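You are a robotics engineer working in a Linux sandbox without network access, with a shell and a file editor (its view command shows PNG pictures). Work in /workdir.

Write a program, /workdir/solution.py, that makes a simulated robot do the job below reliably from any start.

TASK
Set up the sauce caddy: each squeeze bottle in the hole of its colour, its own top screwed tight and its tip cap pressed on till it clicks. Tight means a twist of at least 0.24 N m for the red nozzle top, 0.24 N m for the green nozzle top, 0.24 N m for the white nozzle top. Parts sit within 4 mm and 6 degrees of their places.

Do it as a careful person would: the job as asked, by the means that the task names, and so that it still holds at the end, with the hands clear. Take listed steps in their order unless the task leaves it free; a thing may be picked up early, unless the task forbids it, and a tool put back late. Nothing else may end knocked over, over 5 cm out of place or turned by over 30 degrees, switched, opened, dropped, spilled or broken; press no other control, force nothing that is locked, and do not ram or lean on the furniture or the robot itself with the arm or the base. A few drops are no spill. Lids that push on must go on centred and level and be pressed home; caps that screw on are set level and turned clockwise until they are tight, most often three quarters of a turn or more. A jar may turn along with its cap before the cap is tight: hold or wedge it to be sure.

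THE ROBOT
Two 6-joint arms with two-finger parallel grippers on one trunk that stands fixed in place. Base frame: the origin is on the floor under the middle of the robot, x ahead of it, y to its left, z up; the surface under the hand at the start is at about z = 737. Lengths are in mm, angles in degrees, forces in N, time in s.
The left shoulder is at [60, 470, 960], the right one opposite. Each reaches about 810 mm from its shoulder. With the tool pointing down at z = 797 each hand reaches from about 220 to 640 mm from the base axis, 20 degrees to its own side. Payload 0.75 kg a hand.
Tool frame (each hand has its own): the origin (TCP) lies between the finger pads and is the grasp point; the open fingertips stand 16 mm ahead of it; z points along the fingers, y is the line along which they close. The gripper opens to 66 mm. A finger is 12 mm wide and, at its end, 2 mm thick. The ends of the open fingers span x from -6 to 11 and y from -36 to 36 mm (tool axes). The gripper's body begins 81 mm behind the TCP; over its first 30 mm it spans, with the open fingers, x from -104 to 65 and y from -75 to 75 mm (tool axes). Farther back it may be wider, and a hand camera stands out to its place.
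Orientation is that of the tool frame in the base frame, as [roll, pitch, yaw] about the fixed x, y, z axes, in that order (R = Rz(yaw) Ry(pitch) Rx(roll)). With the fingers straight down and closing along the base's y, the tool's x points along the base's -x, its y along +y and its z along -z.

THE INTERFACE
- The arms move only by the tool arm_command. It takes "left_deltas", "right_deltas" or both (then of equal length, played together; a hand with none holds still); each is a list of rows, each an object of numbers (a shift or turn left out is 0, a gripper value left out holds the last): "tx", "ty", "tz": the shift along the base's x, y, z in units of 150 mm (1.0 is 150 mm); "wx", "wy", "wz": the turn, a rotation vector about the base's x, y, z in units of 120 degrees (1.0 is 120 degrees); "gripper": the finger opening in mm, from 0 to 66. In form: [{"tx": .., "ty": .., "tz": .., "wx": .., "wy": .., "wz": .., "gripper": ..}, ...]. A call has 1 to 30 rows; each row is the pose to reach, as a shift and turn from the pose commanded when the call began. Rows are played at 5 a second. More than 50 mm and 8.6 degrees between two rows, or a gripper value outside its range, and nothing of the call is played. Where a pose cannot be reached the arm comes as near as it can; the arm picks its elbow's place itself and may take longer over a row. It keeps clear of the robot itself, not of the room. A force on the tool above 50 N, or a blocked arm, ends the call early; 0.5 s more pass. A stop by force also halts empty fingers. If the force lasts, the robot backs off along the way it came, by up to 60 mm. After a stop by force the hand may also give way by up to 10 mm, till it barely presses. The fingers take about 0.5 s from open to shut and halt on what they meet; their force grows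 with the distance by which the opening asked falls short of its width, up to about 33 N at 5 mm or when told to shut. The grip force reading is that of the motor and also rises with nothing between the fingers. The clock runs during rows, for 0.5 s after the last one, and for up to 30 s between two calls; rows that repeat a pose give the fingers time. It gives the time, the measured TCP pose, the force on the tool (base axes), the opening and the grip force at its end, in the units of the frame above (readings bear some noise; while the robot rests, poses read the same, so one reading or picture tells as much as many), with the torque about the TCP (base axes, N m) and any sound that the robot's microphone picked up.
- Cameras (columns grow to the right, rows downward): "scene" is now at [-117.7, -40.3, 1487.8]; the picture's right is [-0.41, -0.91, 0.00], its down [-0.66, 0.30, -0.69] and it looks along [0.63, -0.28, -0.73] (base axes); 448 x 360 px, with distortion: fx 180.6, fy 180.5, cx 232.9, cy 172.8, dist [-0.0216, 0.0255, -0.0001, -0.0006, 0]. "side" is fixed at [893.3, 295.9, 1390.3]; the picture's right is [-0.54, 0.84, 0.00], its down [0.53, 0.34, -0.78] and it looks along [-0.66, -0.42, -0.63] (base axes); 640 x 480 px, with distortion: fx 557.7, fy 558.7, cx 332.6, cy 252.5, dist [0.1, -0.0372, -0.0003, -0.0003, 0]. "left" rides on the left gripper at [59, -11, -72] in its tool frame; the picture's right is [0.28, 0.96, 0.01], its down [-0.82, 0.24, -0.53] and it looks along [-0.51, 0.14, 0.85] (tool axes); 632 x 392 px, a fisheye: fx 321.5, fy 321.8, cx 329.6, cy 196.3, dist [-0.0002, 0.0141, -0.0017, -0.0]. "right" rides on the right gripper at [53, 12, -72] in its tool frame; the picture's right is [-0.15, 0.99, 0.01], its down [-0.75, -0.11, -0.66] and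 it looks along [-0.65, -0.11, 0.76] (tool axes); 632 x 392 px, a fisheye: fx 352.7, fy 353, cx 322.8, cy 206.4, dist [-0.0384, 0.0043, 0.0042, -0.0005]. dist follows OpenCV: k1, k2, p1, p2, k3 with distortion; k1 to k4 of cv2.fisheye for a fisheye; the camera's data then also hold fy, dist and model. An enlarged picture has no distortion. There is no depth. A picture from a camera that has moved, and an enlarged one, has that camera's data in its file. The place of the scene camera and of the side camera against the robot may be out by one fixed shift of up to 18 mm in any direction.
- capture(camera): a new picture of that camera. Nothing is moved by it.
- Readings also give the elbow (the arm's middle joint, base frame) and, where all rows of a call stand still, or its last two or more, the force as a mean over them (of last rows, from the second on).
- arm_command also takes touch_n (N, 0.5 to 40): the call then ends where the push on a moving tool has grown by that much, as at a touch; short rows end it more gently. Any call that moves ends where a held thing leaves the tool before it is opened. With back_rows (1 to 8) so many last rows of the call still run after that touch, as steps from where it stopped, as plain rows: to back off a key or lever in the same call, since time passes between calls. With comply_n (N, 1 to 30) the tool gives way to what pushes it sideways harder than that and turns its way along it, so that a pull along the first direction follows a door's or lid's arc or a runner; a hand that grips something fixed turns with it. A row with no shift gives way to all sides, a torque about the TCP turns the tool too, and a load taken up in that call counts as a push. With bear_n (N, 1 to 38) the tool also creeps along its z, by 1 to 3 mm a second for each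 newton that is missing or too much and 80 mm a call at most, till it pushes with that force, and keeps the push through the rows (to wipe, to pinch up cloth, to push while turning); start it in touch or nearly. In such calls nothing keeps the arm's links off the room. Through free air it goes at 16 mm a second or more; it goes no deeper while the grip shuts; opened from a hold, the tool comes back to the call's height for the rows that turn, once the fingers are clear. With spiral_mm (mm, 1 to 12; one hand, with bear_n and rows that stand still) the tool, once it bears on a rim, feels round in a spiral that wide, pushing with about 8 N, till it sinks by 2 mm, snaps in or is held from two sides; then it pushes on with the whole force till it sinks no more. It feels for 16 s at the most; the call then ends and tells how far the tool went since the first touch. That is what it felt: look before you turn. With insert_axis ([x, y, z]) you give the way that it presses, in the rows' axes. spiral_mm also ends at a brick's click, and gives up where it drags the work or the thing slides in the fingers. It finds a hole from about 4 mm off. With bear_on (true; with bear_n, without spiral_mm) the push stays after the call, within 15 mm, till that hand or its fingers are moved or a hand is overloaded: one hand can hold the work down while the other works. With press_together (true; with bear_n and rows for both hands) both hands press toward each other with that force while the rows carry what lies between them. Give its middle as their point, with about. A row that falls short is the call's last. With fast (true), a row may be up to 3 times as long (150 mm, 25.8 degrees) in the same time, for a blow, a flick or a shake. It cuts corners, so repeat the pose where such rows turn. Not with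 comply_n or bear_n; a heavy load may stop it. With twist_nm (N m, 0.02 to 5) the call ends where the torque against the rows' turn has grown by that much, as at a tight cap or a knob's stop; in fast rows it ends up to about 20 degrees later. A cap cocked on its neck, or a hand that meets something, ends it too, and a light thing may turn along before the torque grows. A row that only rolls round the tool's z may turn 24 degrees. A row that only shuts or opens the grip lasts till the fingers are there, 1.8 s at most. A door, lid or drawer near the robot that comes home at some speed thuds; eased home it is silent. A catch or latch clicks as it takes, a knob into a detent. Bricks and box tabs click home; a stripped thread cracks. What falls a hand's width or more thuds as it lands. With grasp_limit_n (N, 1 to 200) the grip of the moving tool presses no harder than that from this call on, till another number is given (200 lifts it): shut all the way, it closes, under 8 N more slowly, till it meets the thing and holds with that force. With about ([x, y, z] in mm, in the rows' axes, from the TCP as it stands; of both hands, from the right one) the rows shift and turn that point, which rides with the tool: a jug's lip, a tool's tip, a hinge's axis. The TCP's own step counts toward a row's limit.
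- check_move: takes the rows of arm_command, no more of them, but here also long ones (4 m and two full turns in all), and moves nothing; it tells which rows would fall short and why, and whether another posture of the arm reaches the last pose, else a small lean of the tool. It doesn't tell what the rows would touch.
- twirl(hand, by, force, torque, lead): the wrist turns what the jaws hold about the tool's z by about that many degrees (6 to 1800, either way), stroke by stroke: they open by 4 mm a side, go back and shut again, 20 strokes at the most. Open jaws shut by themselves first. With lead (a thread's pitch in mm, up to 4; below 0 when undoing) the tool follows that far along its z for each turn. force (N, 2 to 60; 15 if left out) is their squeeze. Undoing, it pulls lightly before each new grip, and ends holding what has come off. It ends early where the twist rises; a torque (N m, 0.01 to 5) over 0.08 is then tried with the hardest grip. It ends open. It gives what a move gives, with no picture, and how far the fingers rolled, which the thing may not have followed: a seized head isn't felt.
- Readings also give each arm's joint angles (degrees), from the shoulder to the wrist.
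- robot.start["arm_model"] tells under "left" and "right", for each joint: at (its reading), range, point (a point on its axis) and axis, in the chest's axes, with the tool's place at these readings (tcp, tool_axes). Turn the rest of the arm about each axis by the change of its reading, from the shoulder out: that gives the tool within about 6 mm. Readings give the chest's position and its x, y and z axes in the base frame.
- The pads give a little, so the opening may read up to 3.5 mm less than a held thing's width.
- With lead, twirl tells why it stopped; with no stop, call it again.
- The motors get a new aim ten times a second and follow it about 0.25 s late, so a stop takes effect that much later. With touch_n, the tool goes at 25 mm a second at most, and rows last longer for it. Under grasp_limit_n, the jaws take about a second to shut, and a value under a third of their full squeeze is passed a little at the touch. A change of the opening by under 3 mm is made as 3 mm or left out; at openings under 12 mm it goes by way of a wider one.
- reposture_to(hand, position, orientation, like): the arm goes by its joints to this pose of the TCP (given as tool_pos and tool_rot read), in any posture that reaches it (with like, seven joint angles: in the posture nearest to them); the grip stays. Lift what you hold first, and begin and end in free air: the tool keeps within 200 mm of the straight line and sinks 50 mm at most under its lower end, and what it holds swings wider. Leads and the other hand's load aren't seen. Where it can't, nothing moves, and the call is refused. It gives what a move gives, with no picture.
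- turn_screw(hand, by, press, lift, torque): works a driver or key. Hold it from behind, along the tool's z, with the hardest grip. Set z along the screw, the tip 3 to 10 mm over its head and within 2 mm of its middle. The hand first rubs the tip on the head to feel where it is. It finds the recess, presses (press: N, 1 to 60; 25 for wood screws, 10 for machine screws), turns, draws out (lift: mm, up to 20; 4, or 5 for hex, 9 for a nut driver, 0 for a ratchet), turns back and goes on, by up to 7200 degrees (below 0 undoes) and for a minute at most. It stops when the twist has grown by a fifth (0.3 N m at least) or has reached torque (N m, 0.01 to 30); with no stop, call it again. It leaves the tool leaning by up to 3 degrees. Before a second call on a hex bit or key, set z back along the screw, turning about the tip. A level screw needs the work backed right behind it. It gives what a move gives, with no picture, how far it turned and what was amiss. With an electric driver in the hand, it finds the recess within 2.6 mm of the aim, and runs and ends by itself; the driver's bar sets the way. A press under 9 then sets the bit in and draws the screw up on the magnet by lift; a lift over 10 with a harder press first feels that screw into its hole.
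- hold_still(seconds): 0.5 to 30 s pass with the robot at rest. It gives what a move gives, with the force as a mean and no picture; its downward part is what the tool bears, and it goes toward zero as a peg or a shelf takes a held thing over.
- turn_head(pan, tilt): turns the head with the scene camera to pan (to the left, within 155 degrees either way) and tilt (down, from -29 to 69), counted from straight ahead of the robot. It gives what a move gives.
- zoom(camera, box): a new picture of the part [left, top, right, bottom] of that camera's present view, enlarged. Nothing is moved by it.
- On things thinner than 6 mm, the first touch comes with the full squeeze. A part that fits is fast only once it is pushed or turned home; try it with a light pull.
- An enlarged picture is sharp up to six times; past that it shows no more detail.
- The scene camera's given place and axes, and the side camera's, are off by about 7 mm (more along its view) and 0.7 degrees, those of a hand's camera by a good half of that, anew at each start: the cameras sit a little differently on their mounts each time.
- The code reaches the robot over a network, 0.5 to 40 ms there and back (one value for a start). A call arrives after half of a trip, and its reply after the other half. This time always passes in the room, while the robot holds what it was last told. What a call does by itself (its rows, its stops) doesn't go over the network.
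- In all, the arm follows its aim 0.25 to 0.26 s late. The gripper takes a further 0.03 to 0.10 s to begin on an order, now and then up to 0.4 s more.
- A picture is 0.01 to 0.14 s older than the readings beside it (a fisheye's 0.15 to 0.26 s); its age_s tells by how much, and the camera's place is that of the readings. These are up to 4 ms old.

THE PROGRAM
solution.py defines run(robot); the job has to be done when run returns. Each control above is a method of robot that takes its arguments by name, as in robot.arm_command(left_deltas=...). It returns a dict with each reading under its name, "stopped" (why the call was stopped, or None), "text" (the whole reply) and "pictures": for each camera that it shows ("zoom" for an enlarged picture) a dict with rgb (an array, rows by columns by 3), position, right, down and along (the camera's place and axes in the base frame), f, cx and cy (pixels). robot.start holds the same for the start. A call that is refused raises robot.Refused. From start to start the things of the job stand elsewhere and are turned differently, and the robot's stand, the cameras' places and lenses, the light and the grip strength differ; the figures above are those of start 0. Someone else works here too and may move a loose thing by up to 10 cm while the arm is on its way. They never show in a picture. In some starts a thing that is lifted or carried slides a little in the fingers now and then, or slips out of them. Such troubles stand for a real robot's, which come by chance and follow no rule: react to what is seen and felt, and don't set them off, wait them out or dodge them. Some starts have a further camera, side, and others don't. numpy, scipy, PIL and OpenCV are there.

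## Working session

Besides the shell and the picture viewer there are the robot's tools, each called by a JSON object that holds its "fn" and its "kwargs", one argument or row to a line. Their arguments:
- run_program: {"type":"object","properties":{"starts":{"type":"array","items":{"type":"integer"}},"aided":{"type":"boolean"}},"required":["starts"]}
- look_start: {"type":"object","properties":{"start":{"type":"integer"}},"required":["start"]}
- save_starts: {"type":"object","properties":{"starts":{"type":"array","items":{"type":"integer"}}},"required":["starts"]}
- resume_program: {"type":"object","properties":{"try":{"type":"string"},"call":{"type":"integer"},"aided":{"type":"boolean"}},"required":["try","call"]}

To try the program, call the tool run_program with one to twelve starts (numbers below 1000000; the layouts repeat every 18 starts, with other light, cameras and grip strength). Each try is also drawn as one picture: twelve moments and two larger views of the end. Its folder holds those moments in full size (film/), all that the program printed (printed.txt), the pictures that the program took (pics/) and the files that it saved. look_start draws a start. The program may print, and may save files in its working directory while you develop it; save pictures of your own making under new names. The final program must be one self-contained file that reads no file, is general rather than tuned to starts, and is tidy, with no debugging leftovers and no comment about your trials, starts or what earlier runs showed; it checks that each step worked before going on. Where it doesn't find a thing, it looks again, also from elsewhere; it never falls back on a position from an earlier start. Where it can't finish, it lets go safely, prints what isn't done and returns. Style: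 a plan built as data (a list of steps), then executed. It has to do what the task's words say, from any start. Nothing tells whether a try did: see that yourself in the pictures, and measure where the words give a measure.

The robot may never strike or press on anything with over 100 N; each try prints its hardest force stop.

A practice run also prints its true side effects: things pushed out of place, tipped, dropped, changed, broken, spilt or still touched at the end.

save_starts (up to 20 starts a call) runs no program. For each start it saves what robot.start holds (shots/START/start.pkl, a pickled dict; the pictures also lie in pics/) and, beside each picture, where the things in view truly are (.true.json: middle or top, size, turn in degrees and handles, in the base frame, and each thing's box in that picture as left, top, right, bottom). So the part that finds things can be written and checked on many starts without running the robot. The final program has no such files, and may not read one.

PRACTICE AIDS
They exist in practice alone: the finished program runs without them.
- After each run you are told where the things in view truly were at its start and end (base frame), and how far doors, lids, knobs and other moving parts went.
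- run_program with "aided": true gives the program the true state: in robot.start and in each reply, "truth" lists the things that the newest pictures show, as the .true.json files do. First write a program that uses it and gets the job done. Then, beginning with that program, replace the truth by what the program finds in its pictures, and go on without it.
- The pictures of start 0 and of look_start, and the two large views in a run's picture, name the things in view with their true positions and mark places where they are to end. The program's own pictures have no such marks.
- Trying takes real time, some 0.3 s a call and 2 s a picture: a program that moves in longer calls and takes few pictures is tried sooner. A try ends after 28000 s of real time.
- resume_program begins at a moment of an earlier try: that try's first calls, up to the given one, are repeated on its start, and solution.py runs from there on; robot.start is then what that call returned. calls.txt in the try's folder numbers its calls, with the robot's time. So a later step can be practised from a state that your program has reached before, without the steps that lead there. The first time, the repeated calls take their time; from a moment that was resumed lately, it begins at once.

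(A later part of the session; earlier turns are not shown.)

```bash
cd /workdir && wc -l dev/src/* && cat dev/build.sh
```

```text
   112 dev/src/10_geom.py
   156 dev/src/20_shapes.py
   250 dev/src/30_view.py
   119 dev/src/35_find.py
    98 dev/src/40_arm.py
    87 dev/src/50_belief.py
   269 dev/src/60_rig.py
   192 dev/src/70_plan.py
   190 dev/src/75_survey.py
   271 dev/src/80_hand.py
   199 dev/src/85_fit.py
   231 dev/src/90_job.py
   107 dev/src/base0.py
    66 dev/src/dbg.py
    72 dev/src/dbgrun.py
    69 dev/src/vis0.py
  2488 total
#!/bin/bash
# build.sh final | dbg [extra files...]
cd /workdir
case "$1" in
  final) cat dev/src/[1-9][0-9]_*.py > solution.py ;;
  dbg) shift; cat dev/src/[1-9][0-9]_*.py dev/src/dbg.py dev/src/dbgrun.py "$@" > solution.py ;;
esac
python3 -m py_compile solution.py && wc -l solution.py
```

```bash
cd /workdir && cat dev/src/10_geom.py dev/src/20_shapes.py dev/src/30_view.py
```

```text
import math
from collections import Counter, namedtuple
from contextlib import contextmanager, suppress
from itertools import permutations, product

import cv2
import numpy as np


# ---------------------------------------------------------------- geometry (mm, degrees)

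X, Y, Z = np.eye(3)


def norm(v):
    return float(np.linalg.norm(v))


def unit(v):
    v = np.asarray(v, float)
    return v / (np.linalg.norm(v, axis=-1, keepdims=True) + 1e-12)


def wrap(angle):
    return (angle + 180.0) % 360.0 - 180.0


def heading(v):
    return math.degrees(math.atan2(v[1], v[0]))


def angle(a, b):
    return math.degrees(math.acos(np.clip(unit(a) @ unit(b), -1, 1)))


def turn(vector):
    """Rotation matrix of a rotation vector."""
    return cv2.Rodrigues(np.radians(np.asarray(vector, float)))[0]


def turn_vector(R):
    skew = np.array([R[2, 1] - R[1, 2], R[0, 2] - R[2, 0], R[1, 0] - R[0, 1]]) / 2
    return unit(skew) * math.degrees(math.atan2(norm(skew), (np.trace(R) - 1) / 2))


def swing(a, b):
    """The least rotation that takes direction a to direction b."""
    return turn(unit(np.cross(a, b) + 1e-9 * np.cross(a, [1, 2, 3])) * angle(a, b))


def axis_turn(first, second, deg):
    """Rotation matrices, one or many, that turn one axis toward another."""
    c, s = np.cos(np.radians(deg)), np.sin(np.radians(deg))
    R = np.zeros(np.shape(deg) + (3, 3)) + np.eye(3)
    R[..., first, first], R[..., first, second], R[..., second, first], R[..., second, second] = c, -s, s, c
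    return R


def ry(deg):
    return axis_turn(2, 0, deg)


def rz(deg):
    return axis_turn(0, 1, deg)


class Pose:
    """A place p and axes R; `a @ b` chains poses and `a(points)` maps points."""

    def __init__(self, p=(0, 0, 0), R=np.eye(3)):
        self.p, self.R = np.array(p, float), np.array(R, float)

    def __matmul__(self, other):
        return Pose(self(other.p), self.R @ other.R)

    def __call__(self, points):
        return np.asarray(points, float) @ self.R.T + self.p

    def __add__(self, shift):
        return Pose(self.p + shift, self.R)

    @property
    def inv(self):
        return Pose(-self.p @ self.R, self.R.T)

    @property
    def axis(self):
        return self.R[:, 2]

    def turned(self, R, about):
        return Pose(about + R @ (self.p - about), R @ self.R)

    def nudged(self, step):
        return Pose(self.p + step[:3], turn(step[3:]) @ self.R)

    def gap(self, other):
        """Shift and rotation vector that lead to the other pose."""
        return np.r_[other.p - self.p, turn_vector(other.R @ self.R.T)]


def from_angles(roll, pitch, yaw):
    return rz(yaw) @ ry(pitch) @ axis_turn(1, 2, roll)


def to_angles(R):
    return [heading([R[2, 2], R[2, 1]]), math.degrees(math.asin(np.clip(-R[2, 0], -1, 1))), heading(R[:, 0])]


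def pointing(azimuth, tilt, roll=0.0):
    """Tool axes with the fingers `tilt` off straight down toward `azimuth`, rolled about themselves."""
    return rz(azimuth) @ ry(180 - tilt) @ rz(roll)


# ---------------------------------------------------------------- shapes of the parts

Contour = namedtuple("Contour", "points tangents inward")


class Lathe:
    """A turned part: its profile as (radius, height, samples on the side above), its sharp and its rounded rings."""

    def __init__(self, profile, sharp, rounded, cylinders):
        self.solids = [((-r, -r, low), (r, r, high), True) for r, low, high in cylinders]
        self.r, self.h, counts = np.array(profile, float).T
        heights = [h for _, low, high in cylinders for h in np.linspace(low, high - 0.1, 2 + int((high - low) / 30))]
        self.hull = np.array([rz(phi) @ [np.interp(h, self.h, self.r), 0, h] for h in heights for phi in range(0, 360, 36)])
        self.radius, self.height = self.r.max(), self.h.max()
        self.middle = np.array([0, 0, self.height / 2])
        self.size = math.hypot(2 * self.radius, self.height)
        self.reach = self.size / 2 + 1
        self.rings = np.vstack([np.c_[np.full((n, 2), (r, h)), (np.arange(n) + 0.5) * 2 * np.pi / n]
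                                for r, h, n in rounded + sharp])
        self.rounded = sum(n for _, _, n in rounded)
        sides = []
        for i, n in enumerate(counts[:-1].astype(int)):
            dr, dh = self.r[i + 1] - self.r[i], self.h[i + 1] - self.h[i]
            sides += [(self.r[i] + t * dr, self.h[i] + t * dh, dr / dh, side)
                      for t in (np.arange(n) + 0.5) / max(n, 1) for side in (1, -1)]
        self.sides = np.array(sides)

    def contour(self, pose, eye):
        """The outline and the sharp rings as far as they can be seen from `eye`."""
        local = pose.inv(eye)
        facing = Pose(pose.p, pose.R @ rz(heading(local)))
        r, h, slope, side = self.sides.T
        cosine = (r + slope * (local[2] - h)) / (math.hypot(*local[:2]) + 1e-6)
        phi = np.r_[self.rings[:, 2], side * np.arccos(np.clip(cosine, -1, 1))]
        r, h, n = np.r_[self.rings[:, 0], r], np.r_[self.rings[:, 1], h], len(self.rings)
        c, s = np.cos(phi), np.sin(phi)
        points = facing(np.c_[r * c, r * s, h])
        tangents = np.r_[np.c_[-s, c, 0 * c][:n], unit(np.c_[slope * c[n:], slope * s[n:], np.ones(len(slope))])]
        inward = np.c_[-c, -s, 0.1 * np.sign(self.height / 2 - h)]
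        seen = np.r_[np.ones(n, bool), np.abs(cosine) < 1] & ~self.hides(pose, eye, points, self.size)
        seen[:self.rounded] &= ~self.contains(pose.inv(points + unit(points - eye))[:self.rounded], -0.03)
        return Contour(points[seen], (tangents @ facing.R.T)[seen], (inward @ facing.R.T)[seen])

    def hides(self, pose, eye, points, within=None, margin=-0.12):
        """Which points lie behind this part."""
        points, eye = pose.inv(points), pose.inv(eye)
        way = unit(eye - points)
        if within:
            steps = np.linspace(0.08, 1, 24)[None] ** 2 * within
        else:
            steps = ((self.middle - points) * way).sum(1)[:, None] + np.linspace(-0.5, 0.5, 32) * self.size
        return (self.contains(points[:, None] + way[:, None] * steps[..., None], margin) & (steps > 0)).any(1)

    def contains(self, points, margin):
        wall = np.interp(points[..., 2], self.h, self.r + margin, left=0, right=0)
        return np.hypot(points[..., 0], points[..., 1]) < wall


class Joined:
    """A turned part with those that are fast on it, each as (shape, pose on the first)."""

    def __init__(self, parts):
        height = max(place.p[2] + shape.height for shape, place in parts)
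        self.parts, self.middle, self.size = parts, height / 2 * Z, math.hypot(2 * parts[0][0].radius, height)

    def contour(self, pose, eye):
        pieces = []
        for shape, place in self.parts:
            contour = shape.contour(pose @ place, eye)
            hidden = np.any([other.hides(pose @ there, eye, contour.points, other.size)
                             for other, there in self.parts if other is not shape], 0)
            pieces.append([column[~hidden] for column in contour])
        return Contour(*map(np.vstack, zip(*pieces)))


class Caddy:
    """The caddy: x runs along its holes, z = 0 is its underside."""
    PLATE, FLOOR, HOLE_RADIUS = 51.0, 6.0, 28.05
    HOLES = np.array([[x, 10.0, 0] for x in (-82, 0, 82)]) + [0, 0, PLATE]
    LABELS = HOLES + [0, -46.8, 0.7]
    BOXES = [((-140, -52, 0), (-131, 52, 66)), ((131, -52, 0), (140, 52, 66)), ((-131, -52, 44), (131, 52, PLATE))]
    solids = [((-140, -52, 0), (140, 52, PLATE)), ((-140, -52, 0), (-129, 52, 66)), ((129, -52, 0), (140, 52, 66)),
              ((-167, -35, 46), (-140, 35, 61)), ((140, -35, 46), (167, 35, 61))]
    hull = np.array(list(product((-140, 140), (-52, 52), (PLATE,))))
    middle, size, reach = np.array([0, 0, PLATE]), 200.0, 160.0

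    def __init__(self):
        phi = np.linspace(0, 2 * np.pi, 36, endpoint=False)
        ring = np.c_[np.cos(phi), np.sin(phi), 0 * phi]
        lines = [((-125, y, self.PLATE), (125, y, self.PLATE)) for y in (-52, 52)]
        lines += [((x, -48, 65.6), (x, 48, 65.6)) for x in (-139.5, 139.5)]
        for label, side in product(self.LABELS, (1, -1)):
            lines += [(label + [-29, 11.5 * side, 0], label + [29, 11.5 * side, 0]),
                      (label + [32 * side, -8, 0], label + [32 * side, 8, 0])]
        parts = [(hole + self.HOLE_RADIUS * ring, np.cross(Z, ring)) for hole in self.HOLES]
        for a, b in lines:
            points = np.linspace(a, b, int(norm(np.subtract(b, a)) / 7) + 2)
            parts.append((points, np.tile(unit(np.subtract(b, a)), (len(points), 1))))
        self.points, self.tangents = (np.vstack(column) for column in zip(*parts))

    def contour(self, pose, eye):
        points, tangents = pose(self.points), self.tangents @ pose.R.T
        seen = ~self.hides(pose, eye, points)
        return Contour(points[seen], tangents[seen], np.cross(pose.axis, tangents[seen]))

    def hides(self, pose, eye, points, margin=0.0):
        points = pose.inv(points)
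        way = unit(pose.inv(eye) - points) + 1e-9
        hidden = np.zeros(len(points), bool)
        for low, high in self.BOXES:
            a, b = (np.subtract(low, margin - 0.7) - points) / way, (np.add(high, margin - 0.7) - points) / way
            hidden |= np.maximum(np.minimum(a, b).max(1), 0) < np.maximum(a, b).min(1)
        return hidden


class Fingers:
    """The edges of both fingers that their own camera sees against the background."""
    EDGES = [((8.5, -0.07, 15.3), (-1.3, -0.12, 15.3), 6, (0, 1, -1)),
             ((-1.3, -0.12, 15.3), (-19.35, 4.94, -35), 20, (1, 1, 0)),
             ((8.5, 2.04, 15.3), (14.03, 14.08, -12), 16, (-1, -1, 0))]
    SECTIONS = np.array([(-62, -28, 24, 6, 32), (-35, -20, 21, 4, 26), (-12, -12, 15, 2, 15), (16, -2, 9, -0.3, 2.4)])
    CORNERS = np.array([[(x, y, z) for x in (x0, x1) for y in (y0, y1)] for z, x0, x1, y0, y1 in SECTIONS])
    middle, size, reach = np.zeros(3), 50.0, 95.0

    def __init__(self, opening):
        parts, self.opening = [], opening
        for (a, b, n, inward), side in product(self.EDGES, ([1, 1, 1], [1, -1, 1])):
            a, b = (a + Y * opening / 2) * side, (b + Y * opening / 2) * side
            parts.append((np.linspace(a, b, n + 2)[1:-1], [unit(b - a)] * n, [np.multiply(inward, side)] * n))
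        self.points, self.tangents, self.inward = (np.vstack(column) for column in zip(*parts))

    def contour(self, pose, eye):
        return Contour(pose(self.points), self.tangents @ pose.R.T, self.inward @ pose.R.T)

    def hides(self, pose, eye, points, margin=0.0):
        points = pose.inv(points)
        way = unit(pose.inv(eye) - points)
        steps = ((-20 * Z - points) * way).sum(1)[:, None] + np.linspace(-70, 70, 90)
        x, y, z = (points[:, None] + way[:, None] * steps[..., None]).T
        x0, x1, y0, y1 = (np.interp(z, self.SECTIONS[:, 0], column) for column in self.SECTIONS.T[1:])
        y = np.abs(y) - self.opening / 2
        return ((np.max([x0 - x, x - x1, y0 - y, y - y1, z - 16, -62 - z], 0) < margin) & (steps.T > 0)).any(0)


BOTTLE = Lathe([(27, 0, 28), (27, 104, 1), (26.1, 107.5, 6), (19, 116, 7), (19, 132, 0)],
               [(27, 0, 40), (19, 116, 30), (19, 132, 60), (17.7, 132.01, 30)], [(27, 104, 50), (26.1, 107.5, 50)],
               [(27, 0, 112), (19, 112, 132)])
TOP = Lathe([(22.7, 0, 0), (23, 0.6, 7), (23, 15, 0), (22.6, 15.6, 0), (10.9, 15.61, 12), (5.85, 35.6, 0),
             (3.5, 35.61, 7), (3.5, 45.8, 0), (2.6, 47, 0)],
            [(23, 0.6, 40), (22.6, 15.6, 80), (10.9, 15.61, 36), (5.85, 35.6, 20), (3.5, 45.8, 14)], [],
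            [(23, 0, 15.6), (9, 15.6, 33), (4, 33, 47)])
CAP = Lathe([(7, 0, 14), (7, 12.8, 3), (6.7, 15.3, 3), (5.6, 17.3, 0), (0, 17.31, 0)],
            [(7, 0, 40), (3.7, -0.01, 16), (7, 12.8, 10), (5.6, 17.3, 36)], [], [(7, 0, 17.3)])
CADDY = Caddy()


# ---------------------------------------------------------------- pictures and the fitting of shapes to them

Fit = namedtuple("Fit", "pose score info")


def soft(x):
    return 0.5 + 0.5 * np.tanh(x)


class View:
    """One picture with its lens and the pose of its camera."""

    def __init__(self, picture, pose=None, arm=None):
        self.picture, self.rgb, self.arm = picture, picture["rgb"], arm
        self.pose = pose or self.stated_pose(picture)
        self.focal = np.array([picture["f"], picture.get("fy", picture["f"])])
        self.centre = np.array([picture["cx"], picture["cy"]])
        self.dist, self.fisheye = picture.get("dist"), picture.get("model") == "fisheye"
        self.size = np.array(self.rgb.shape[1::-1])
        self.cache = {}

    @staticmethod
    def stated_pose(picture):
        u, _, v = np.linalg.svd(np.array([picture["right"], picture["down"], picture["along"]], float).T)
        return Pose(picture["position"], u @ v)

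    @classmethod
    def stitched(cls, tiles, focal=900.0):
        """One picture from enlarged parts of one view."""
        low = np.min([-tile.centre / tile.focal for tile in tiles], 0) * focal
        size = tuple((np.max([(tile.size - tile.centre) / tile.focal for tile in tiles], 0) * focal - low).astype(int))
        total, weights = 0, 1e-6
        for tile in tiles:
            warp = np.c_[np.diag(focal / tile.focal), -low - tile.centre * focal / tile.focal]
            weight = cv2.warpAffine(np.outer(*map(np.hanning, tile.size[::-1])) ** 2 + 1e-4, warp, size)[..., None]
            total = total + weight * cv2.warpAffine(tile.rgb, warp, size, flags=cv2.INTER_CUBIC, borderMode=cv2.BORDER_REPLICATE)
            weights = weights + weight
        return cls(dict(rgb=(total / weights).astype(np.uint8), f=focal, cx=-low[0], cy=-low[1]), tiles[0].pose)

    def part(self, point, radius):
        """The piece of the picture round a point, or None if the point is out of view."""
        at, half = self.project(point), radius * self.scale(point) + 8
        if self.shows(at):
            (x0, y0), (x1, y1) = np.maximum(at - half, 0).astype(int), (at + half).astype(int)
            part = View(dict(self.picture, rgb=self.rgb[y0:y1, x0:x1], cx=self.centre[0] - x0, cy=self.centre[1] - y0),
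                        self.pose, self.arm)
            part.cache = {key: image[y0:y1, x0:x1] for key, image in self.cache.items() if isinstance(key, str)}
            return part

    @property
    def eye(self):
        return self.pose.p

    def stretch(self, square):
        if self.dist is None:
            return 1.0
        return np.polyval(np.r_[1, self.dist[:4 if self.fisheye else 2]][::-1], np.minimum(square, 4))

    def project(self, points):
        q = (np.asarray(points, float) - self.eye) @ self.pose.R
        if self.fisheye:
            across = np.hypot(q[..., :1], q[..., 1:2]) + 1e-9
            flat = q[..., :2] * np.arctan2(across, q[..., 2:]) / across
        else:
            flat = q[..., :2] / np.maximum(q[..., 2:], 1.0)
        return self.centre + self.focal * flat * self.stretch((flat * flat).sum(-1, keepdims=True))

    def ray(self, pixels):
        flat = (np.asarray(pixels, float) - self.centre) / self.focal
        seen = off = np.linalg.norm(flat, axis=-1, keepdims=True) + 1e-9
        for _ in range(6):
            off = seen / self.stretch(off * off)
        off = off if self.fisheye else np.arctan(off)
        return np.concatenate([flat / seen * np.sin(off), np.cos(off)], -1) @ self.pose.R.T

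    def on_plane(self, pixels, height):
        ray = self.ray(pixels)
        return self.eye + ray * (height - self.eye[2]) / np.minimum(ray[..., 2:], -1e-3)

    def scale(self, point):
        """Pixels to the millimetre at a point."""
        return norm(self.project(point + np.eye(3)) - self.project(point)) / math.sqrt(2)

    def shows(self, pixels, border=3):
        return ((pixels >= border) & (pixels < self.size - border)).all(-1)

    def tones(self, blur):
        """Brightness and stressed colour, in which edges are sought."""
        if blur not in self.cache:
            light = cv2.GaussianBlur((self.rgb.astype(np.float32) / 128) ** 1.6, (0, 0), blur)
            mean = light.mean(2, keepdims=True)
            self.cache[blur] = np.dstack([mean + 0.06, 1.6 * (light - mean)])
        return self.cache[blur]

    def colour(self, name):
        """How far each pixel has the named colour, from 0 to 1."""
        if name not in self.cache:
            r, g, b = np.log(cv2.GaussianBlur(self.rgb.astype(np.float32), (0, 0), 1.0) + 6).transpose(2, 0, 1)
            self.cache[name] = {
                "red": lambda: soft((r - g - 0.35 - 0.45 * np.clip(g - b, 0, 1)) / 0.12),
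                "green": lambda: soft((g - r - 0.22) / 0.1) * soft((g - b - 0.12) / 0.08),
                "white": lambda: soft((0.45 - (r + g) / 2 + b) / 0.12) * soft((0.33 - abs(r - g)) / 0.08)
                * soft((g - 3.9) / 0.3),
                "dark": lambda: soft((4.3 - np.maximum(r, g)) / 0.3),
                None: lambda: np.ones_like(r)}[name]()
        return self.cache[name]

    def outline(self, points):
        """A mask of the picture's part that some points span."""
        pixels = np.clip(self.project(points), -4000, 4000).round().astype(np.int32)
        return cv2.fillConvexPoly(np.zeros(self.rgb.shape[:2], np.uint8), cv2.convexHull(pixels), 1) > 0

    def sample(self, image, points):
        at = self.project(points).astype(np.float32)
        return cv2.remap(image, at[..., 0], at[..., 1], cv2.INTER_LINEAR)

    def edge_maps(self, shrink, colour):
        """For 16 directions of the normal: how clear an edge with the colour on its inner side is."""
        if (shrink, colour) not in self.cache:
            size = tuple(self.size // shrink)
            small = [cv2.resize(image[:size[1] * shrink, :size[0] * shrink], size, interpolation=cv2.INTER_AREA)
                     for image in (self.tones(max(0.8, 0.5 * shrink)), self.colour(colour))]
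            gx, gy = (cv2.Sobel(small[0], cv2.CV_32F, *order) / small[0][..., :1] / 12 for order in ((1, 0), (0, 1)))
            xx, xy, yy = (gx * gx).sum(2), (gx * gy).sum(2), (gy * gy).sum(2)
            maps = []
            for phi in np.arange(16) * np.pi / 8:
                c, s = math.cos(phi), math.sin(phi)
                along = np.sqrt(np.maximum(c * c * xx + 2 * c * s * xy + s * s * yy, 0) + 1e-12)
                clear = along / (along + 0.035) * (along * along / (xx + yy + 1e-9)) ** 2
                inner = cv2.warpAffine(small[1], np.float32([[1, 0, -1.5 * c], [0, 1, -1.5 * s]]), size)
                maps.append((clear * (0.5 + 0.5 * inner)).astype(np.float32))
            self.cache[shrink, colour] = np.array(maps)
        return self.cache[shrink, colour]

    def trace(self, contour, covers=()):
        """The contour's uncovered points with their pixels and inward normals."""
        points, tangents, inward = contour
        free = np.ones(len(points), bool)
        for shape, pose in covers if len(points) else ():
            way, to = unit(points - self.eye), pose(shape.middle) - self.eye
            if np.linalg.norm(np.cross(way, to), axis=1).min() < shape.reach:
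                free &= ~shape.hides(pose, self.eye, points, margin=0.8)
        points, tangents, inward = points[free], tangents[free], inward[free]
        pixels = self.project(points)
        normals = unit(self.project(points + 0.2 * tangents) - pixels)[:, ::-1] * [1, -1]
        flip = ((self.project(points + inward) - pixels) * normals).sum(1) < 0
        return points, pixels, np.where(flip[:, None], -normals, normals)

    def nearest_edges(self, pixels, normals, reach, blur, colour):
        """For each pixel, how far along its normal the likeliest edge lies, and how clear that is."""
        steps = np.arange(-reach - 2, reach + 3, dtype=float)
        line = pixels[:, None] + steps[:, None] * normals[:, None]

        def sample(image, shift):
            at = (line + shift[:, None]).astype(np.float32)
            return cv2.remap(image, at[..., 0], at[..., 1], cv2.INTER_LINEAR, borderMode=cv2.BORDER_REPLICATE)

        tones = sum(sample(self.tones(blur), k * blur * normals[:, ::-1] * [1, -1]) for k in (-2, 0, 2))
        slope = np.linalg.norm(tones[:, 2:] - tones[:, :-2], axis=2) * blur
        inner = sample(self.colour(colour), (1.5 + blur) * normals)[:, 2:-2]
        left, mid, right = slope[:, :-2], slope[:, 1:-1], slope[:, 2:]
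        clear = ((mid >= left) & (mid > right)) * mid / (mid + 0.09 * tones[:, 2:-2, 0])
        best = np.arange(len(pixels)), (clear * (1 + inner) * np.exp(-1.5 * (steps[2:-2] / reach) ** 2)).argmax(1)
        bend = np.minimum(left[best] - 2 * mid[best] + right[best], -1e-9)
        return steps[2:-2][best[1]] + np.clip(0.5 * (left[best] - right[best]) / bend, -0.5, 0.5), clear[best]


def coarseness(view, shape, pose):
    """The step, in pixels, at which a shape is sought."""
    return int(np.clip(round(view.scale(pose(shape.middle)) * min(shape.size, 120) / 70), 1, 8))


def match(view, shape, colour, guesses, spread, covers=(), keep=3):
    """Slides each guessed pose's contour over the picture; gives the best (score, pose)."""
    shrink = coarseness(view, shape, guesses[0])
    reach = int(min(spread * view.scale(guesses[0](shape.middle)) / shrink, 150)) + 2
    pad = 2 * reach
    maps = np.pad(view.edge_maps(shrink, colour), ((0, 0), (pad, pad), (pad, pad)), constant_values=0.15)
    rows, cols = np.mgrid[-reach:reach + 1, -reach:reach + 1]
    near = (1 - 0.15 * (rows ** 2 + cols ** 2) / reach ** 2).astype(np.float32)
    found = []
    for pose in guesses:
        _, pixels, normals = view.trace(shape.contour(pose, view.eye), covers)
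        corner = np.round((pixels + 0.5) / shrink - 0.5).astype(int) + pad - reach
        inside = ((corner >= 0) & (corner + pad < maps.shape[:0:-1])).all(1)
        bins = np.round(np.arctan2(normals[:, 1], normals[:, 0]) * 8 / np.pi).astype(int) % 16
        total = np.full(near.shape, 0.15 * (~inside).sum(), np.float32)
        for k, (col, row) in zip(bins[inside], corner[inside]):
            total += maps[k, row:row + pad + 1, col:col + pad + 1]
        total *= near / max(len(pixels), 20)
        middle = pose(shape.middle)
        for _ in range(2):
            row, col = np.unravel_index(total.argmax(), total.shape)
            ray = view.ray(view.project(middle) + shrink * np.array([col - reach, row - reach]))
            found.append((total[row, col], pose + (view.eye + ray * norm(middle - view.eye) - middle)))
            total[max(row - 3, 0):row + 4, max(col - 3, 0):col + 4] = 0
    return sorted(found, key=lambda item: -item[0])[:keep]


def refine(view, shape, colour, pose, prior, firmness, coarse=2, covers=()):
    """Pulls a shape's contour onto the picture's edges; `firmness` (6 x 6) ties it to the `prior` pose."""
    stages = [(2 * coarse + 3, max(1.0, 0.6 * coarse))] * 2 + [(coarse + 3, max(1.0, 0.4 * coarse))] * 2
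    for reach, blur in stages + [(3, 1.0)] * 3:
        points, pixels, normals = view.trace(shape.contour(pose, view.eye), covers)
        shown = view.shows(pixels)
        if shown.sum() < 15:
            return Fit(pose, 0.0, np.zeros((6, 6)))
        points, pixels, normals = points[shown], pixels[shown], normals[shown]
        miss, clear = view.nearest_edges(pixels, normals, reach, blur, colour)
        middle = pose(shape.middle)
        pull = np.stack([((view.project(points + 0.1 * e) - pixels) * normals).sum(1) for e in np.eye(3)], 1) / 0.1
        slope = np.c_[pull, np.cross(points - middle, pull) * math.pi / 180]
        back = Pose(middle, pose.R).gap(Pose(prior(shape.middle), prior.R))
        step, noise = np.zeros(6), max(0.7, reach / 4)
        for _ in range(5):
            weight = clear / (1 + ((miss - slope @ step) / noise) ** 2) / noise ** 2 * min(1, 25 / len(miss))
            info = slope.T @ (slope * weight[:, None])
            step = np.linalg.solve(info + firmness, slope.T @ (weight * miss) + firmness @ back)
        pose = pose.turned(turn(step[3:]), middle) + step[:3]
    agreement = clear * np.exp(-0.5 * ((miss - slope @ step) / max(0.9, 0.35 * coarseness(view, shape, pose))) ** 2)
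    return Fit(pose, float(agreement.sum() / max(len(miss), 35)), info)


def locate(view, shape, colour, guess, doubt, covers=(), turns=None):
    """The best fit of a shape near a guess whose middle and turn have the covariance `doubt`."""
    middle = guess(shape.middle)
    sight, distance = unit(middle - view.eye), norm(middle - view.eye)
    flat = np.eye(3) - np.outer(sight, sight)
    spread = 3 * math.sqrt(np.linalg.eigvalsh(flat @ doubt[:3, :3] @ flat)[-1]) + 1.5
    depth = 2.5 * math.sqrt(sight @ doubt[:3, :3] @ sight)
    layers = int(min(depth / (0.045 * distance) + 0.5, 4))
    if turns is None:
        rolls = int(min(0.6 * math.sqrt(sight @ doubt[3:, 3:] @ sight), 4))
        turns = [turn(4 * k * sight) for k in sorted(range(-rolls, rolls + 1), key=abs)]
    guesses = [guess.turned(R, middle) + sight * depth * k / max(layers, 1)
               for k in sorted(range(-layers, layers + 1), key=abs) for R in turns]
    starts = [pose for _, pose in match(view, shape, colour, guesses, spread, covers, 3 if len(guesses) < 8 else 5)]
    firmness = np.linalg.inv(4 * doubt + 0.25 * np.eye(6))

    def refined(start, axes, coarse):
        return refine(view, shape, colour, start, Pose(middle - axes @ shape.middle, axes), firmness, coarse, covers), axes

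    def merit(found):
        off = found[0].pose(shape.middle) - middle
        return found[0].score - 0.01 * off @ firmness[:3, :3] @ off

    fit, axes = max([refined(start, start.R, coarseness(view, shape, guess)) for start in guesses[:1] + starts], key=merit)
    hops = view.pose.R @ rz(np.arange(0, 360, 60)) @ X  # from one of two edges that lie close to the other
    return max([(fit, axes)] + [refined(fit.pose + hop, axes, 0) for hop in hops], key=merit)[0]
```

```bash
cd /workdir && cat dev/src/35_find.py dev/src/40_arm.py dev/src/50_belief.py
```

```text
# ---------------------------------------------------------------- finding things that may lie anywhere

COLOURS = "red", "green", "white"
BOARD = np.array([420.0, 150.0, 10.0])  # half its length, half its width, its thickness
RESTS = {BOTTLE: ([0], [90]), TOP: ([0], [123]), CAP: ([90], [0, 180])}  # usual and rare leans of the axis


def underside(shape, pose):
    """The height of the lowest point of a turned part."""
    return float((pose.p[2] + shape.h * pose.axis[2] - shape.r * norm(pose.axis[:2])).min())


def resting(shape, R, point):
    """The pose of a part that lies with given axes on a point."""
    pose = Pose(point - R @ shape.middle, R)
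    return pose + (point[2] - underside(shape, pose)) * Z


def settled(shape, axis):
    """The axes of a part that has come to rest with its axis near a direction."""
    lean = min(sum(RESTS[shape], []), key=lambda lean: abs(lean - angle(axis, Z)))
    return rz(heading(axis)) @ ry(lean)


def level_grid(frame, half_x, half_y, step):
    xs, ys = (np.arange(-(half // step), half // step + 1) * step for half in (half_x, half_y))
    return frame(np.dstack([*np.meshgrid(xs, ys), np.zeros((len(ys), len(xs)))]))


def support(board, point):
    """The point below on the board, or beside it on the table."""
    local = board.inv(point)
    return board([local[0], local[1], 0 if (np.abs(local[:2]) < BOARD[:2]).all() else -BOARD[2]])


def find_board(view, height):
    """The middle of the board's face, with y toward the far side, or None."""
    found, step = [], 4
    light = np.log(cv2.blur(view.rgb.astype(np.float32), (3, 3)) + 20)
    yellow = np.clip(light[..., 1] - light[..., 2], 0, 0.4)
    length, width = (2 * BOARD[:2] / step).astype(int)
    for yaw in range(-130, -49):
        grid = level_grid(Pose([440, 0, height], rz(yaw)), 720, 400, step)
        flat = view.sample(yellow, grid)
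        inner, outer = (cv2.boxFilter(flat, -1, (length + rim, width + rim), normalize=False) for rim in (0, 10))
        core = cv2.boxFilter(flat, -1, (length - 10, width - 10), normalize=False)
        total = ((inner - core) - (outer - inner)) / (10 * (length + width))
        found.append((total.max(), Pose(grid.reshape(-1, 3)[total.argmax()], rz(yaw))))
    contrast, board = max(found, key=lambda item: item[0])
    return board if contrast > 0.05 else None


def label_colours(view, pose):
    """The colours of the caddy's labels, in the order of its holes."""
    shares = [{colour: view.sample(view.colour(colour), level_grid(pose @ Pose(label), 28, 9, 3)).mean()
               for colour in COLOURS} for label in CADDY.LABELS]
    return max(permutations(COLOURS), key=lambda order: sum(share[colour] for share, colour in zip(shares, order)))


def find_caddy(view, board):
    """Looks for a row of three labels and fits the caddy there."""
    found, pitch = [], 14
    step = norm(CADDY.HOLES[1] - CADDY.HOLES[0]) / pitch
    for yaw in range(0, 180, 4):
        grid = level_grid(Pose(board([0, 0, CADDY.PLATE]), rz(yaw)), 450, 450, step)
        maps = [view.sample(view.colour(colour), grid) for colour in COLOURS]
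        maps = [np.clip(cv2.blur(m, (9, 3)) - cv2.blur(m, (11, 9)), 0, 0.35) for m in maps]
        total = np.max([np.roll(a, pitch, 1) + b + np.roll(c, -pitch, 1) for a, b, c in permutations(maps)], 0)
        total *= (np.abs(board.inv(grid)[..., :2]) < BOARD[:2] + 30).all(-1)
        found.append((total.max(), yaw, grid.reshape(-1, 3)[total.argmax()]))
    fits = []
    for (_, yaw, label), flip in product(sorted(found, key=lambda item: -item[0])[:4], (0, 180)):
        guess = Pose(label - rz(yaw + flip) @ CADDY.LABELS[1], rz(yaw + flip))
        part = view.part(guess(CADDY.middle), 200)
        if part:
            fits.append(locate(part, CADDY, None, guess, np.diag([25, 25, 100, 0.3, 0.3, 9]),
                               turns=[rz(a) for a in (0, -2, 2, -4, 4)]))
    return max(fits, key=lambda fit: fit.score, default=None)


def find_part(view, shape, colour, leans, board, others):
    """Tries a part all over the board and round it; gives the best (merit, fit)."""
    step, found, results = 56, [], []
    turns = [rz(yaw) @ ry(lean) for lean in leans for yaw in range(0, 360, 20 if lean % 180 else 360)]
    tint = view.colour(colour).copy()
    if colour == "white":  # a white bottle takes on the colour of the board below it
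        tint = 1 - view.colour("red") - view.colour("green") if shape is BOTTLE else tint * view.rgb.min(2) / 200
    for other, pose in others:
        tint[view.outline(pose(other.hull))] = 0
    view.cache["tint"] = tint

    def likeliness(part, pose):
        inside = part.outline(pose(shape.hull))
        size = 2 * int(0.6 * shape.radius * part.scale(pose.p)) + 3
        outside = (cv2.dilate(np.uint8(inside), np.ones((size, size))) > 0) & ~inside
        if not inside.any() or not outside.any():
            return 0.0
        own = part.cache["tint"][inside].mean() + 1e-3
        contrast = 1 if shape is BOTTLE else max(0, 1 - part.cache["tint"][outside].mean() / own)
        beyond = max(0, board.inv(pose(shape.middle))[1] - BOARD[1] - 20)
        return min(1, 1.5 * own) * contrast / (1 + (beyond / 30) ** 2)

    for cell in level_grid(board, BOARD[0] + 90, BOARD[1] + 75, step).reshape(-1, 3):
        guesses = [resting(shape, R, support(board, cell)) for R in turns]
        part = view.part(guesses[0](shape.middle), shape.size / 2 + 0.7 * step)
        if part and part.cache["tint"].max() > 0.3:
            found += [(score * likeliness(part, pose), pose)
                      for score, pose in match(part, shape, colour, guesses, 0.6 * step, others, keep=6)]
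    for _, pose in sorted(found, key=lambda item: -item[0]):
        middle, rise = view.project(pose(shape.middle)), pose(shape.middle)[2] - underside(shape, pose)
        foot = support(board, view.on_plane(middle, board.p[2] + rise))
        pose = resting(shape, pose.R, support(board, view.on_plane(middle, foot[2] + rise)))
        part = view.part(pose(shape.middle), shape.size / 2 + 20)
        if len(results) < 6 and part and all(norm(pose.p - fit.pose.p) > 8 for _, fit in results):
            fit = locate(part, shape, colour, pose, np.diag([9, 9, 9, 16, 16, 36]), others)
            results.append((fit.score * likeliness(part, fit.pose), fit))
    return max(results, key=lambda item: item[0], default=(0, None))


# ---------------------------------------------------------------- the arms

class Arm:
    """Kinematics and readings of one arm. A posture is six joint angles."""
    LOW, HIGH = np.array([-175, -104, 2, -175, -105, -175.0]), np.array([175, 70, 178, 175, 126, 175.0])
    SCATTER = np.array([0.05, 0.15, 0.14, 0.11, 0.13, 0.1])  # of where a joint stops
    STIFFNESS = np.array([43, 265, 227, 10, 37, 10.4])  # N m a radian
    UPPER, FORE, HAND = np.array([60, 0, 300.0]), 300.0, 199.7

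    def __init__(self, side, start):
        self.side, self.sign = side, 1 if side == "left" else -1
        self.shoulder = np.array([60.0, 470.0 * self.sign, 960.0])
        self.signs = np.array([-self.sign, 1, 1, -self.sign, 1, -self.sign])
        self.lead = np.zeros(6)  # how far each motor's aim is ahead of its joint
        self.read(start)
        self.lens = View(start["pictures"][side])
        self.mount = self.reading.inv @ self.lens.pose

    def read(self, reply):
        s = self.side
        self.reading = Pose(reply[s + "_tool_pos"], from_angles(*reply[s + "_tool_rot"]))
        self.opening = reply[s + "_grip_width"]
        self.q = np.delete(reply[s + "_joint angles"], 2) * self.signs
        slope, miss = self.slope(self.q), self.tool(self.q).gap(self.reading)
        self.q = self.q + np.linalg.solve(slope.T @ slope + np.eye(6), slope.T @ miss)

    def links(self, q):
        """Places and axes of the upper arm, the forearm and the tool, for one or many postures."""
        q = np.asarray(q, float).T
        upper = rz(q[0]) @ ry(q[1])
        fore = upper @ ry(q[2])
        tool = fore @ rz(q[3]) @ ry(q[4]) @ rz(q[5])
        elbow = self.shoulder + upper @ self.UPPER
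        tcp = elbow + self.FORE * fore[..., 2] + self.HAND * tool[..., 2]
        return (self.shoulder + 0 * elbow, upper), (elbow, fore), (tcp, tool)

    def tool(self, q):
        return Pose(*self.links(q)[2])

    def slope(self, q, point=(0, 0, 0)):
        """How a point of the tool shifts and turns with each joint."""
        here = self.tool(q) @ Pose(point)
        return np.array([here.gap(self.tool(q + 0.01 * e) @ Pose(point)) for e in np.eye(6)]).T / 0.01

    def postures(self, pose, margin=2.0):
        """The postures with the elbow up that bring the tool to a pose."""
        wrist = pose.p - self.HAND * pose.axis - self.shoulder
        far, upper, kink = norm(wrist), norm(self.UPPER), angle(self.UPPER, Z)
        if not 120 < far < upper + self.FORE - 1.5 * margin:
            return []
        bend = math.degrees(math.acos((far ** 2 - upper ** 2 - self.FORE ** 2) / (2 * upper * self.FORE)))
        rise = math.degrees(math.acos((far ** 2 + upper ** 2 - self.FORE ** 2) / (2 * upper * far)))
        arm = [heading(wrist), angle(wrist, Z) - rise - kink, bend + kink]
        M = (rz(arm[0]) @ ry(arm[1] + arm[2])).T @ pose.R
        roll, pitch, spin = heading(M[:, 2]), angle(M[:, 2], Z), heading([-M[2, 0], M[2, 1]])
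        both = np.r_[arm, roll, pitch, spin], np.r_[arm, wrap(roll + 180), -pitch, wrap(spin + 180)]
        return [q for q in both if (q > self.LOW + margin).all() and (q < self.HIGH - margin).all()]

    def nearest(self, pose, q, margin=0.5):
        return min(self.postures(pose, margin), key=lambda other: np.abs(other - q).sum(), default=None)

    def softness(self, q):
        """How far gravity pulls each joint off its aim, and how far the aim must lead to overcome friction."""
        (_, upper), (elbow, fore), (tcp, tool) = self.links(q)
        near, wrist, hand = (np.array([elbow, elbow + self.FORE * fore[:, 2], tcp - 90 * tool[:, 2]])
                             - self.shoulder) @ rz(q[0])[:, 0]
        lever = np.cross(tool[:, 2], -Z) @ fore
        droop = [0, (1.27 * near + 2.3 * hand) / 1000, 1.33 * (hand - near) / 1000, 0.37 * lever[2],
                 0.12 * lever @ rz(q[3])[:, 1], 0]
        return np.array(droop), np.array([0.13, 0.4 + abs(near + wrist + 0.35 * hand) / 1050, 0.38, 0.1, 0.2, 0.14])

    def strain(self, q, force):
        """How far the aims must lead for the tool to push with a force."""
        return np.degrees(np.degrees(self.slope(q)[:3].T) @ force / 1000 / self.STIFFNESS)

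    @property
    def aim(self):
        return self.q + self.lead - self.softness(self.q)[0]

    def aims(self, path):
        """What to tell the motors so that the joints follow a path in spite of gravity and friction."""
        aims, last, lead = [self.aim], self.q, self.lead
        for q in path:
            droop, band = self.softness(q)
            ahead = np.where(np.abs(q - last) > 0.02, band * np.sign(q - last), lead)
            if len(aims) == 1 and np.abs(ahead - lead).max() > 0.5:
                aims.append(aims[0] + ahead - lead)
            aims.append(q + ahead - droop)
            last, lead = q, ahead
        return aims

    def note_move(self, before, aim):
        """Keeps track of the leads: a joint that went the way it was led is at the edge of its band."""
        droop, band = self.softness(self.q)
        lead = aim + droop - self.q
        self.lead = np.where((self.q - before) * np.sign(lead) > 0.15, band * np.sign(lead), np.clip(lead, -band, band))


# ---------------------------------------------------------------- what is known, and how surely

class Belief:
    """A Kalman filter over named six-number values: poses, and the errors of an arm's joints."""

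    def __init__(self):
        self.values, self.slots, self.cov, self.used = {}, {}, np.zeros((0, 0)), set()

    def __getitem__(self, key):
        self.used.add(key)
        return self.values[key]

    def put(self, key, value, spread):
        """Starts a value afresh."""
        if key not in self.slots:
            self.slots[key] = slice(len(self.cov), len(self.cov) + 6)
            self.cov = np.pad(self.cov, (0, 6))
        self.values[key] = value
        self.cov[self.slots[key]] = self.cov[:, self.slots[key]] = 0
        self.loosen(key, spread)

    def loosen(self, key, spread):
        self.cov[self.slots[key], self.slots[key]] += np.diag(np.square(spread)) if np.ndim(spread) == 1 else spread

    def fade(self, key, kept, spread):
        """Lets a passing error die away while a new one takes its place."""
        self.values[key] = self.values[key] * kept
        self.cov[self.slots[key]] *= kept[:, None]
        self.cov[:, self.slots[key]] *= kept
        self.loosen(key, spread * np.sqrt(1 - kept ** 2))

    def nudge(self, key, step):
        value = self.values[key]
        self.values[key] = value.nudged(step) if isinstance(value, Pose) else value + step

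    def slope(self, function):
        """A pose that depends on the values, and how it changes with each of them."""
        self.used = set()
        pose, slope = function(), np.zeros((6, len(self.cov)))
        for key, i in product(list(self.used), range(6)):
            value = self.values[key]
            self.nudge(key, 0.01 * np.eye(6)[i])
            slope[:, self.slots[key].start + i] = pose.gap(function()) / 0.01
            self.values[key] = value
        return pose, slope

    def doubt(self, function):
        slope = self.slope(function)[1]
        return slope @ self.cov @ slope.T

    def rebase(self, key, function):
        """Replaces a pose by one that follows from the present values."""
        self.values[key], slope = self.slope(function)
        change = np.eye(len(self.cov))
        change[self.slots[key]] = slope
        self.cov = change @ self.cov @ change.T

    def observe(self, function, seen, info, gate):
        """Takes in a measured pose unless it is more of a surprise than `gate`; gives that surprise."""
        weights, axes = np.linalg.eigh((info + info.T) / 2)
        root = (axes * np.sqrt(np.maximum(weights, 0))).T
        before, step = dict(self.values), np.zeros(len(self.cov))
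        for _ in range(2):
            pose, slope = self.slope(function)
            slope = root @ slope
            miss = root @ pose.gap(seen) + slope @ step
            inverse = np.linalg.inv(slope @ self.cov @ slope.T + np.eye(6))
            surprise, gain = math.sqrt(miss @ inverse @ miss), self.cov @ slope.T @ inverse
            self.values, step = dict(before), gain @ miss
            if surprise > gate:
                return surprise
            for key, slot in self.slots.items():
                self.nudge(key, step[slot])
        self.cov -= gain @ slope @ self.cov
        self.cov = (self.cov + self.cov.T) / 2
        return surprise


class Thing:
    """A part of the job. Its pose is kept relative to its parent: an arm, another thing or the room (None)."""

    def __init__(self, name, shape, colour=None):
        self.name, self.shape, self.colour = name, shape, colour
        self.parent = None
        self.known = self.inspected = self.fastened = False
```

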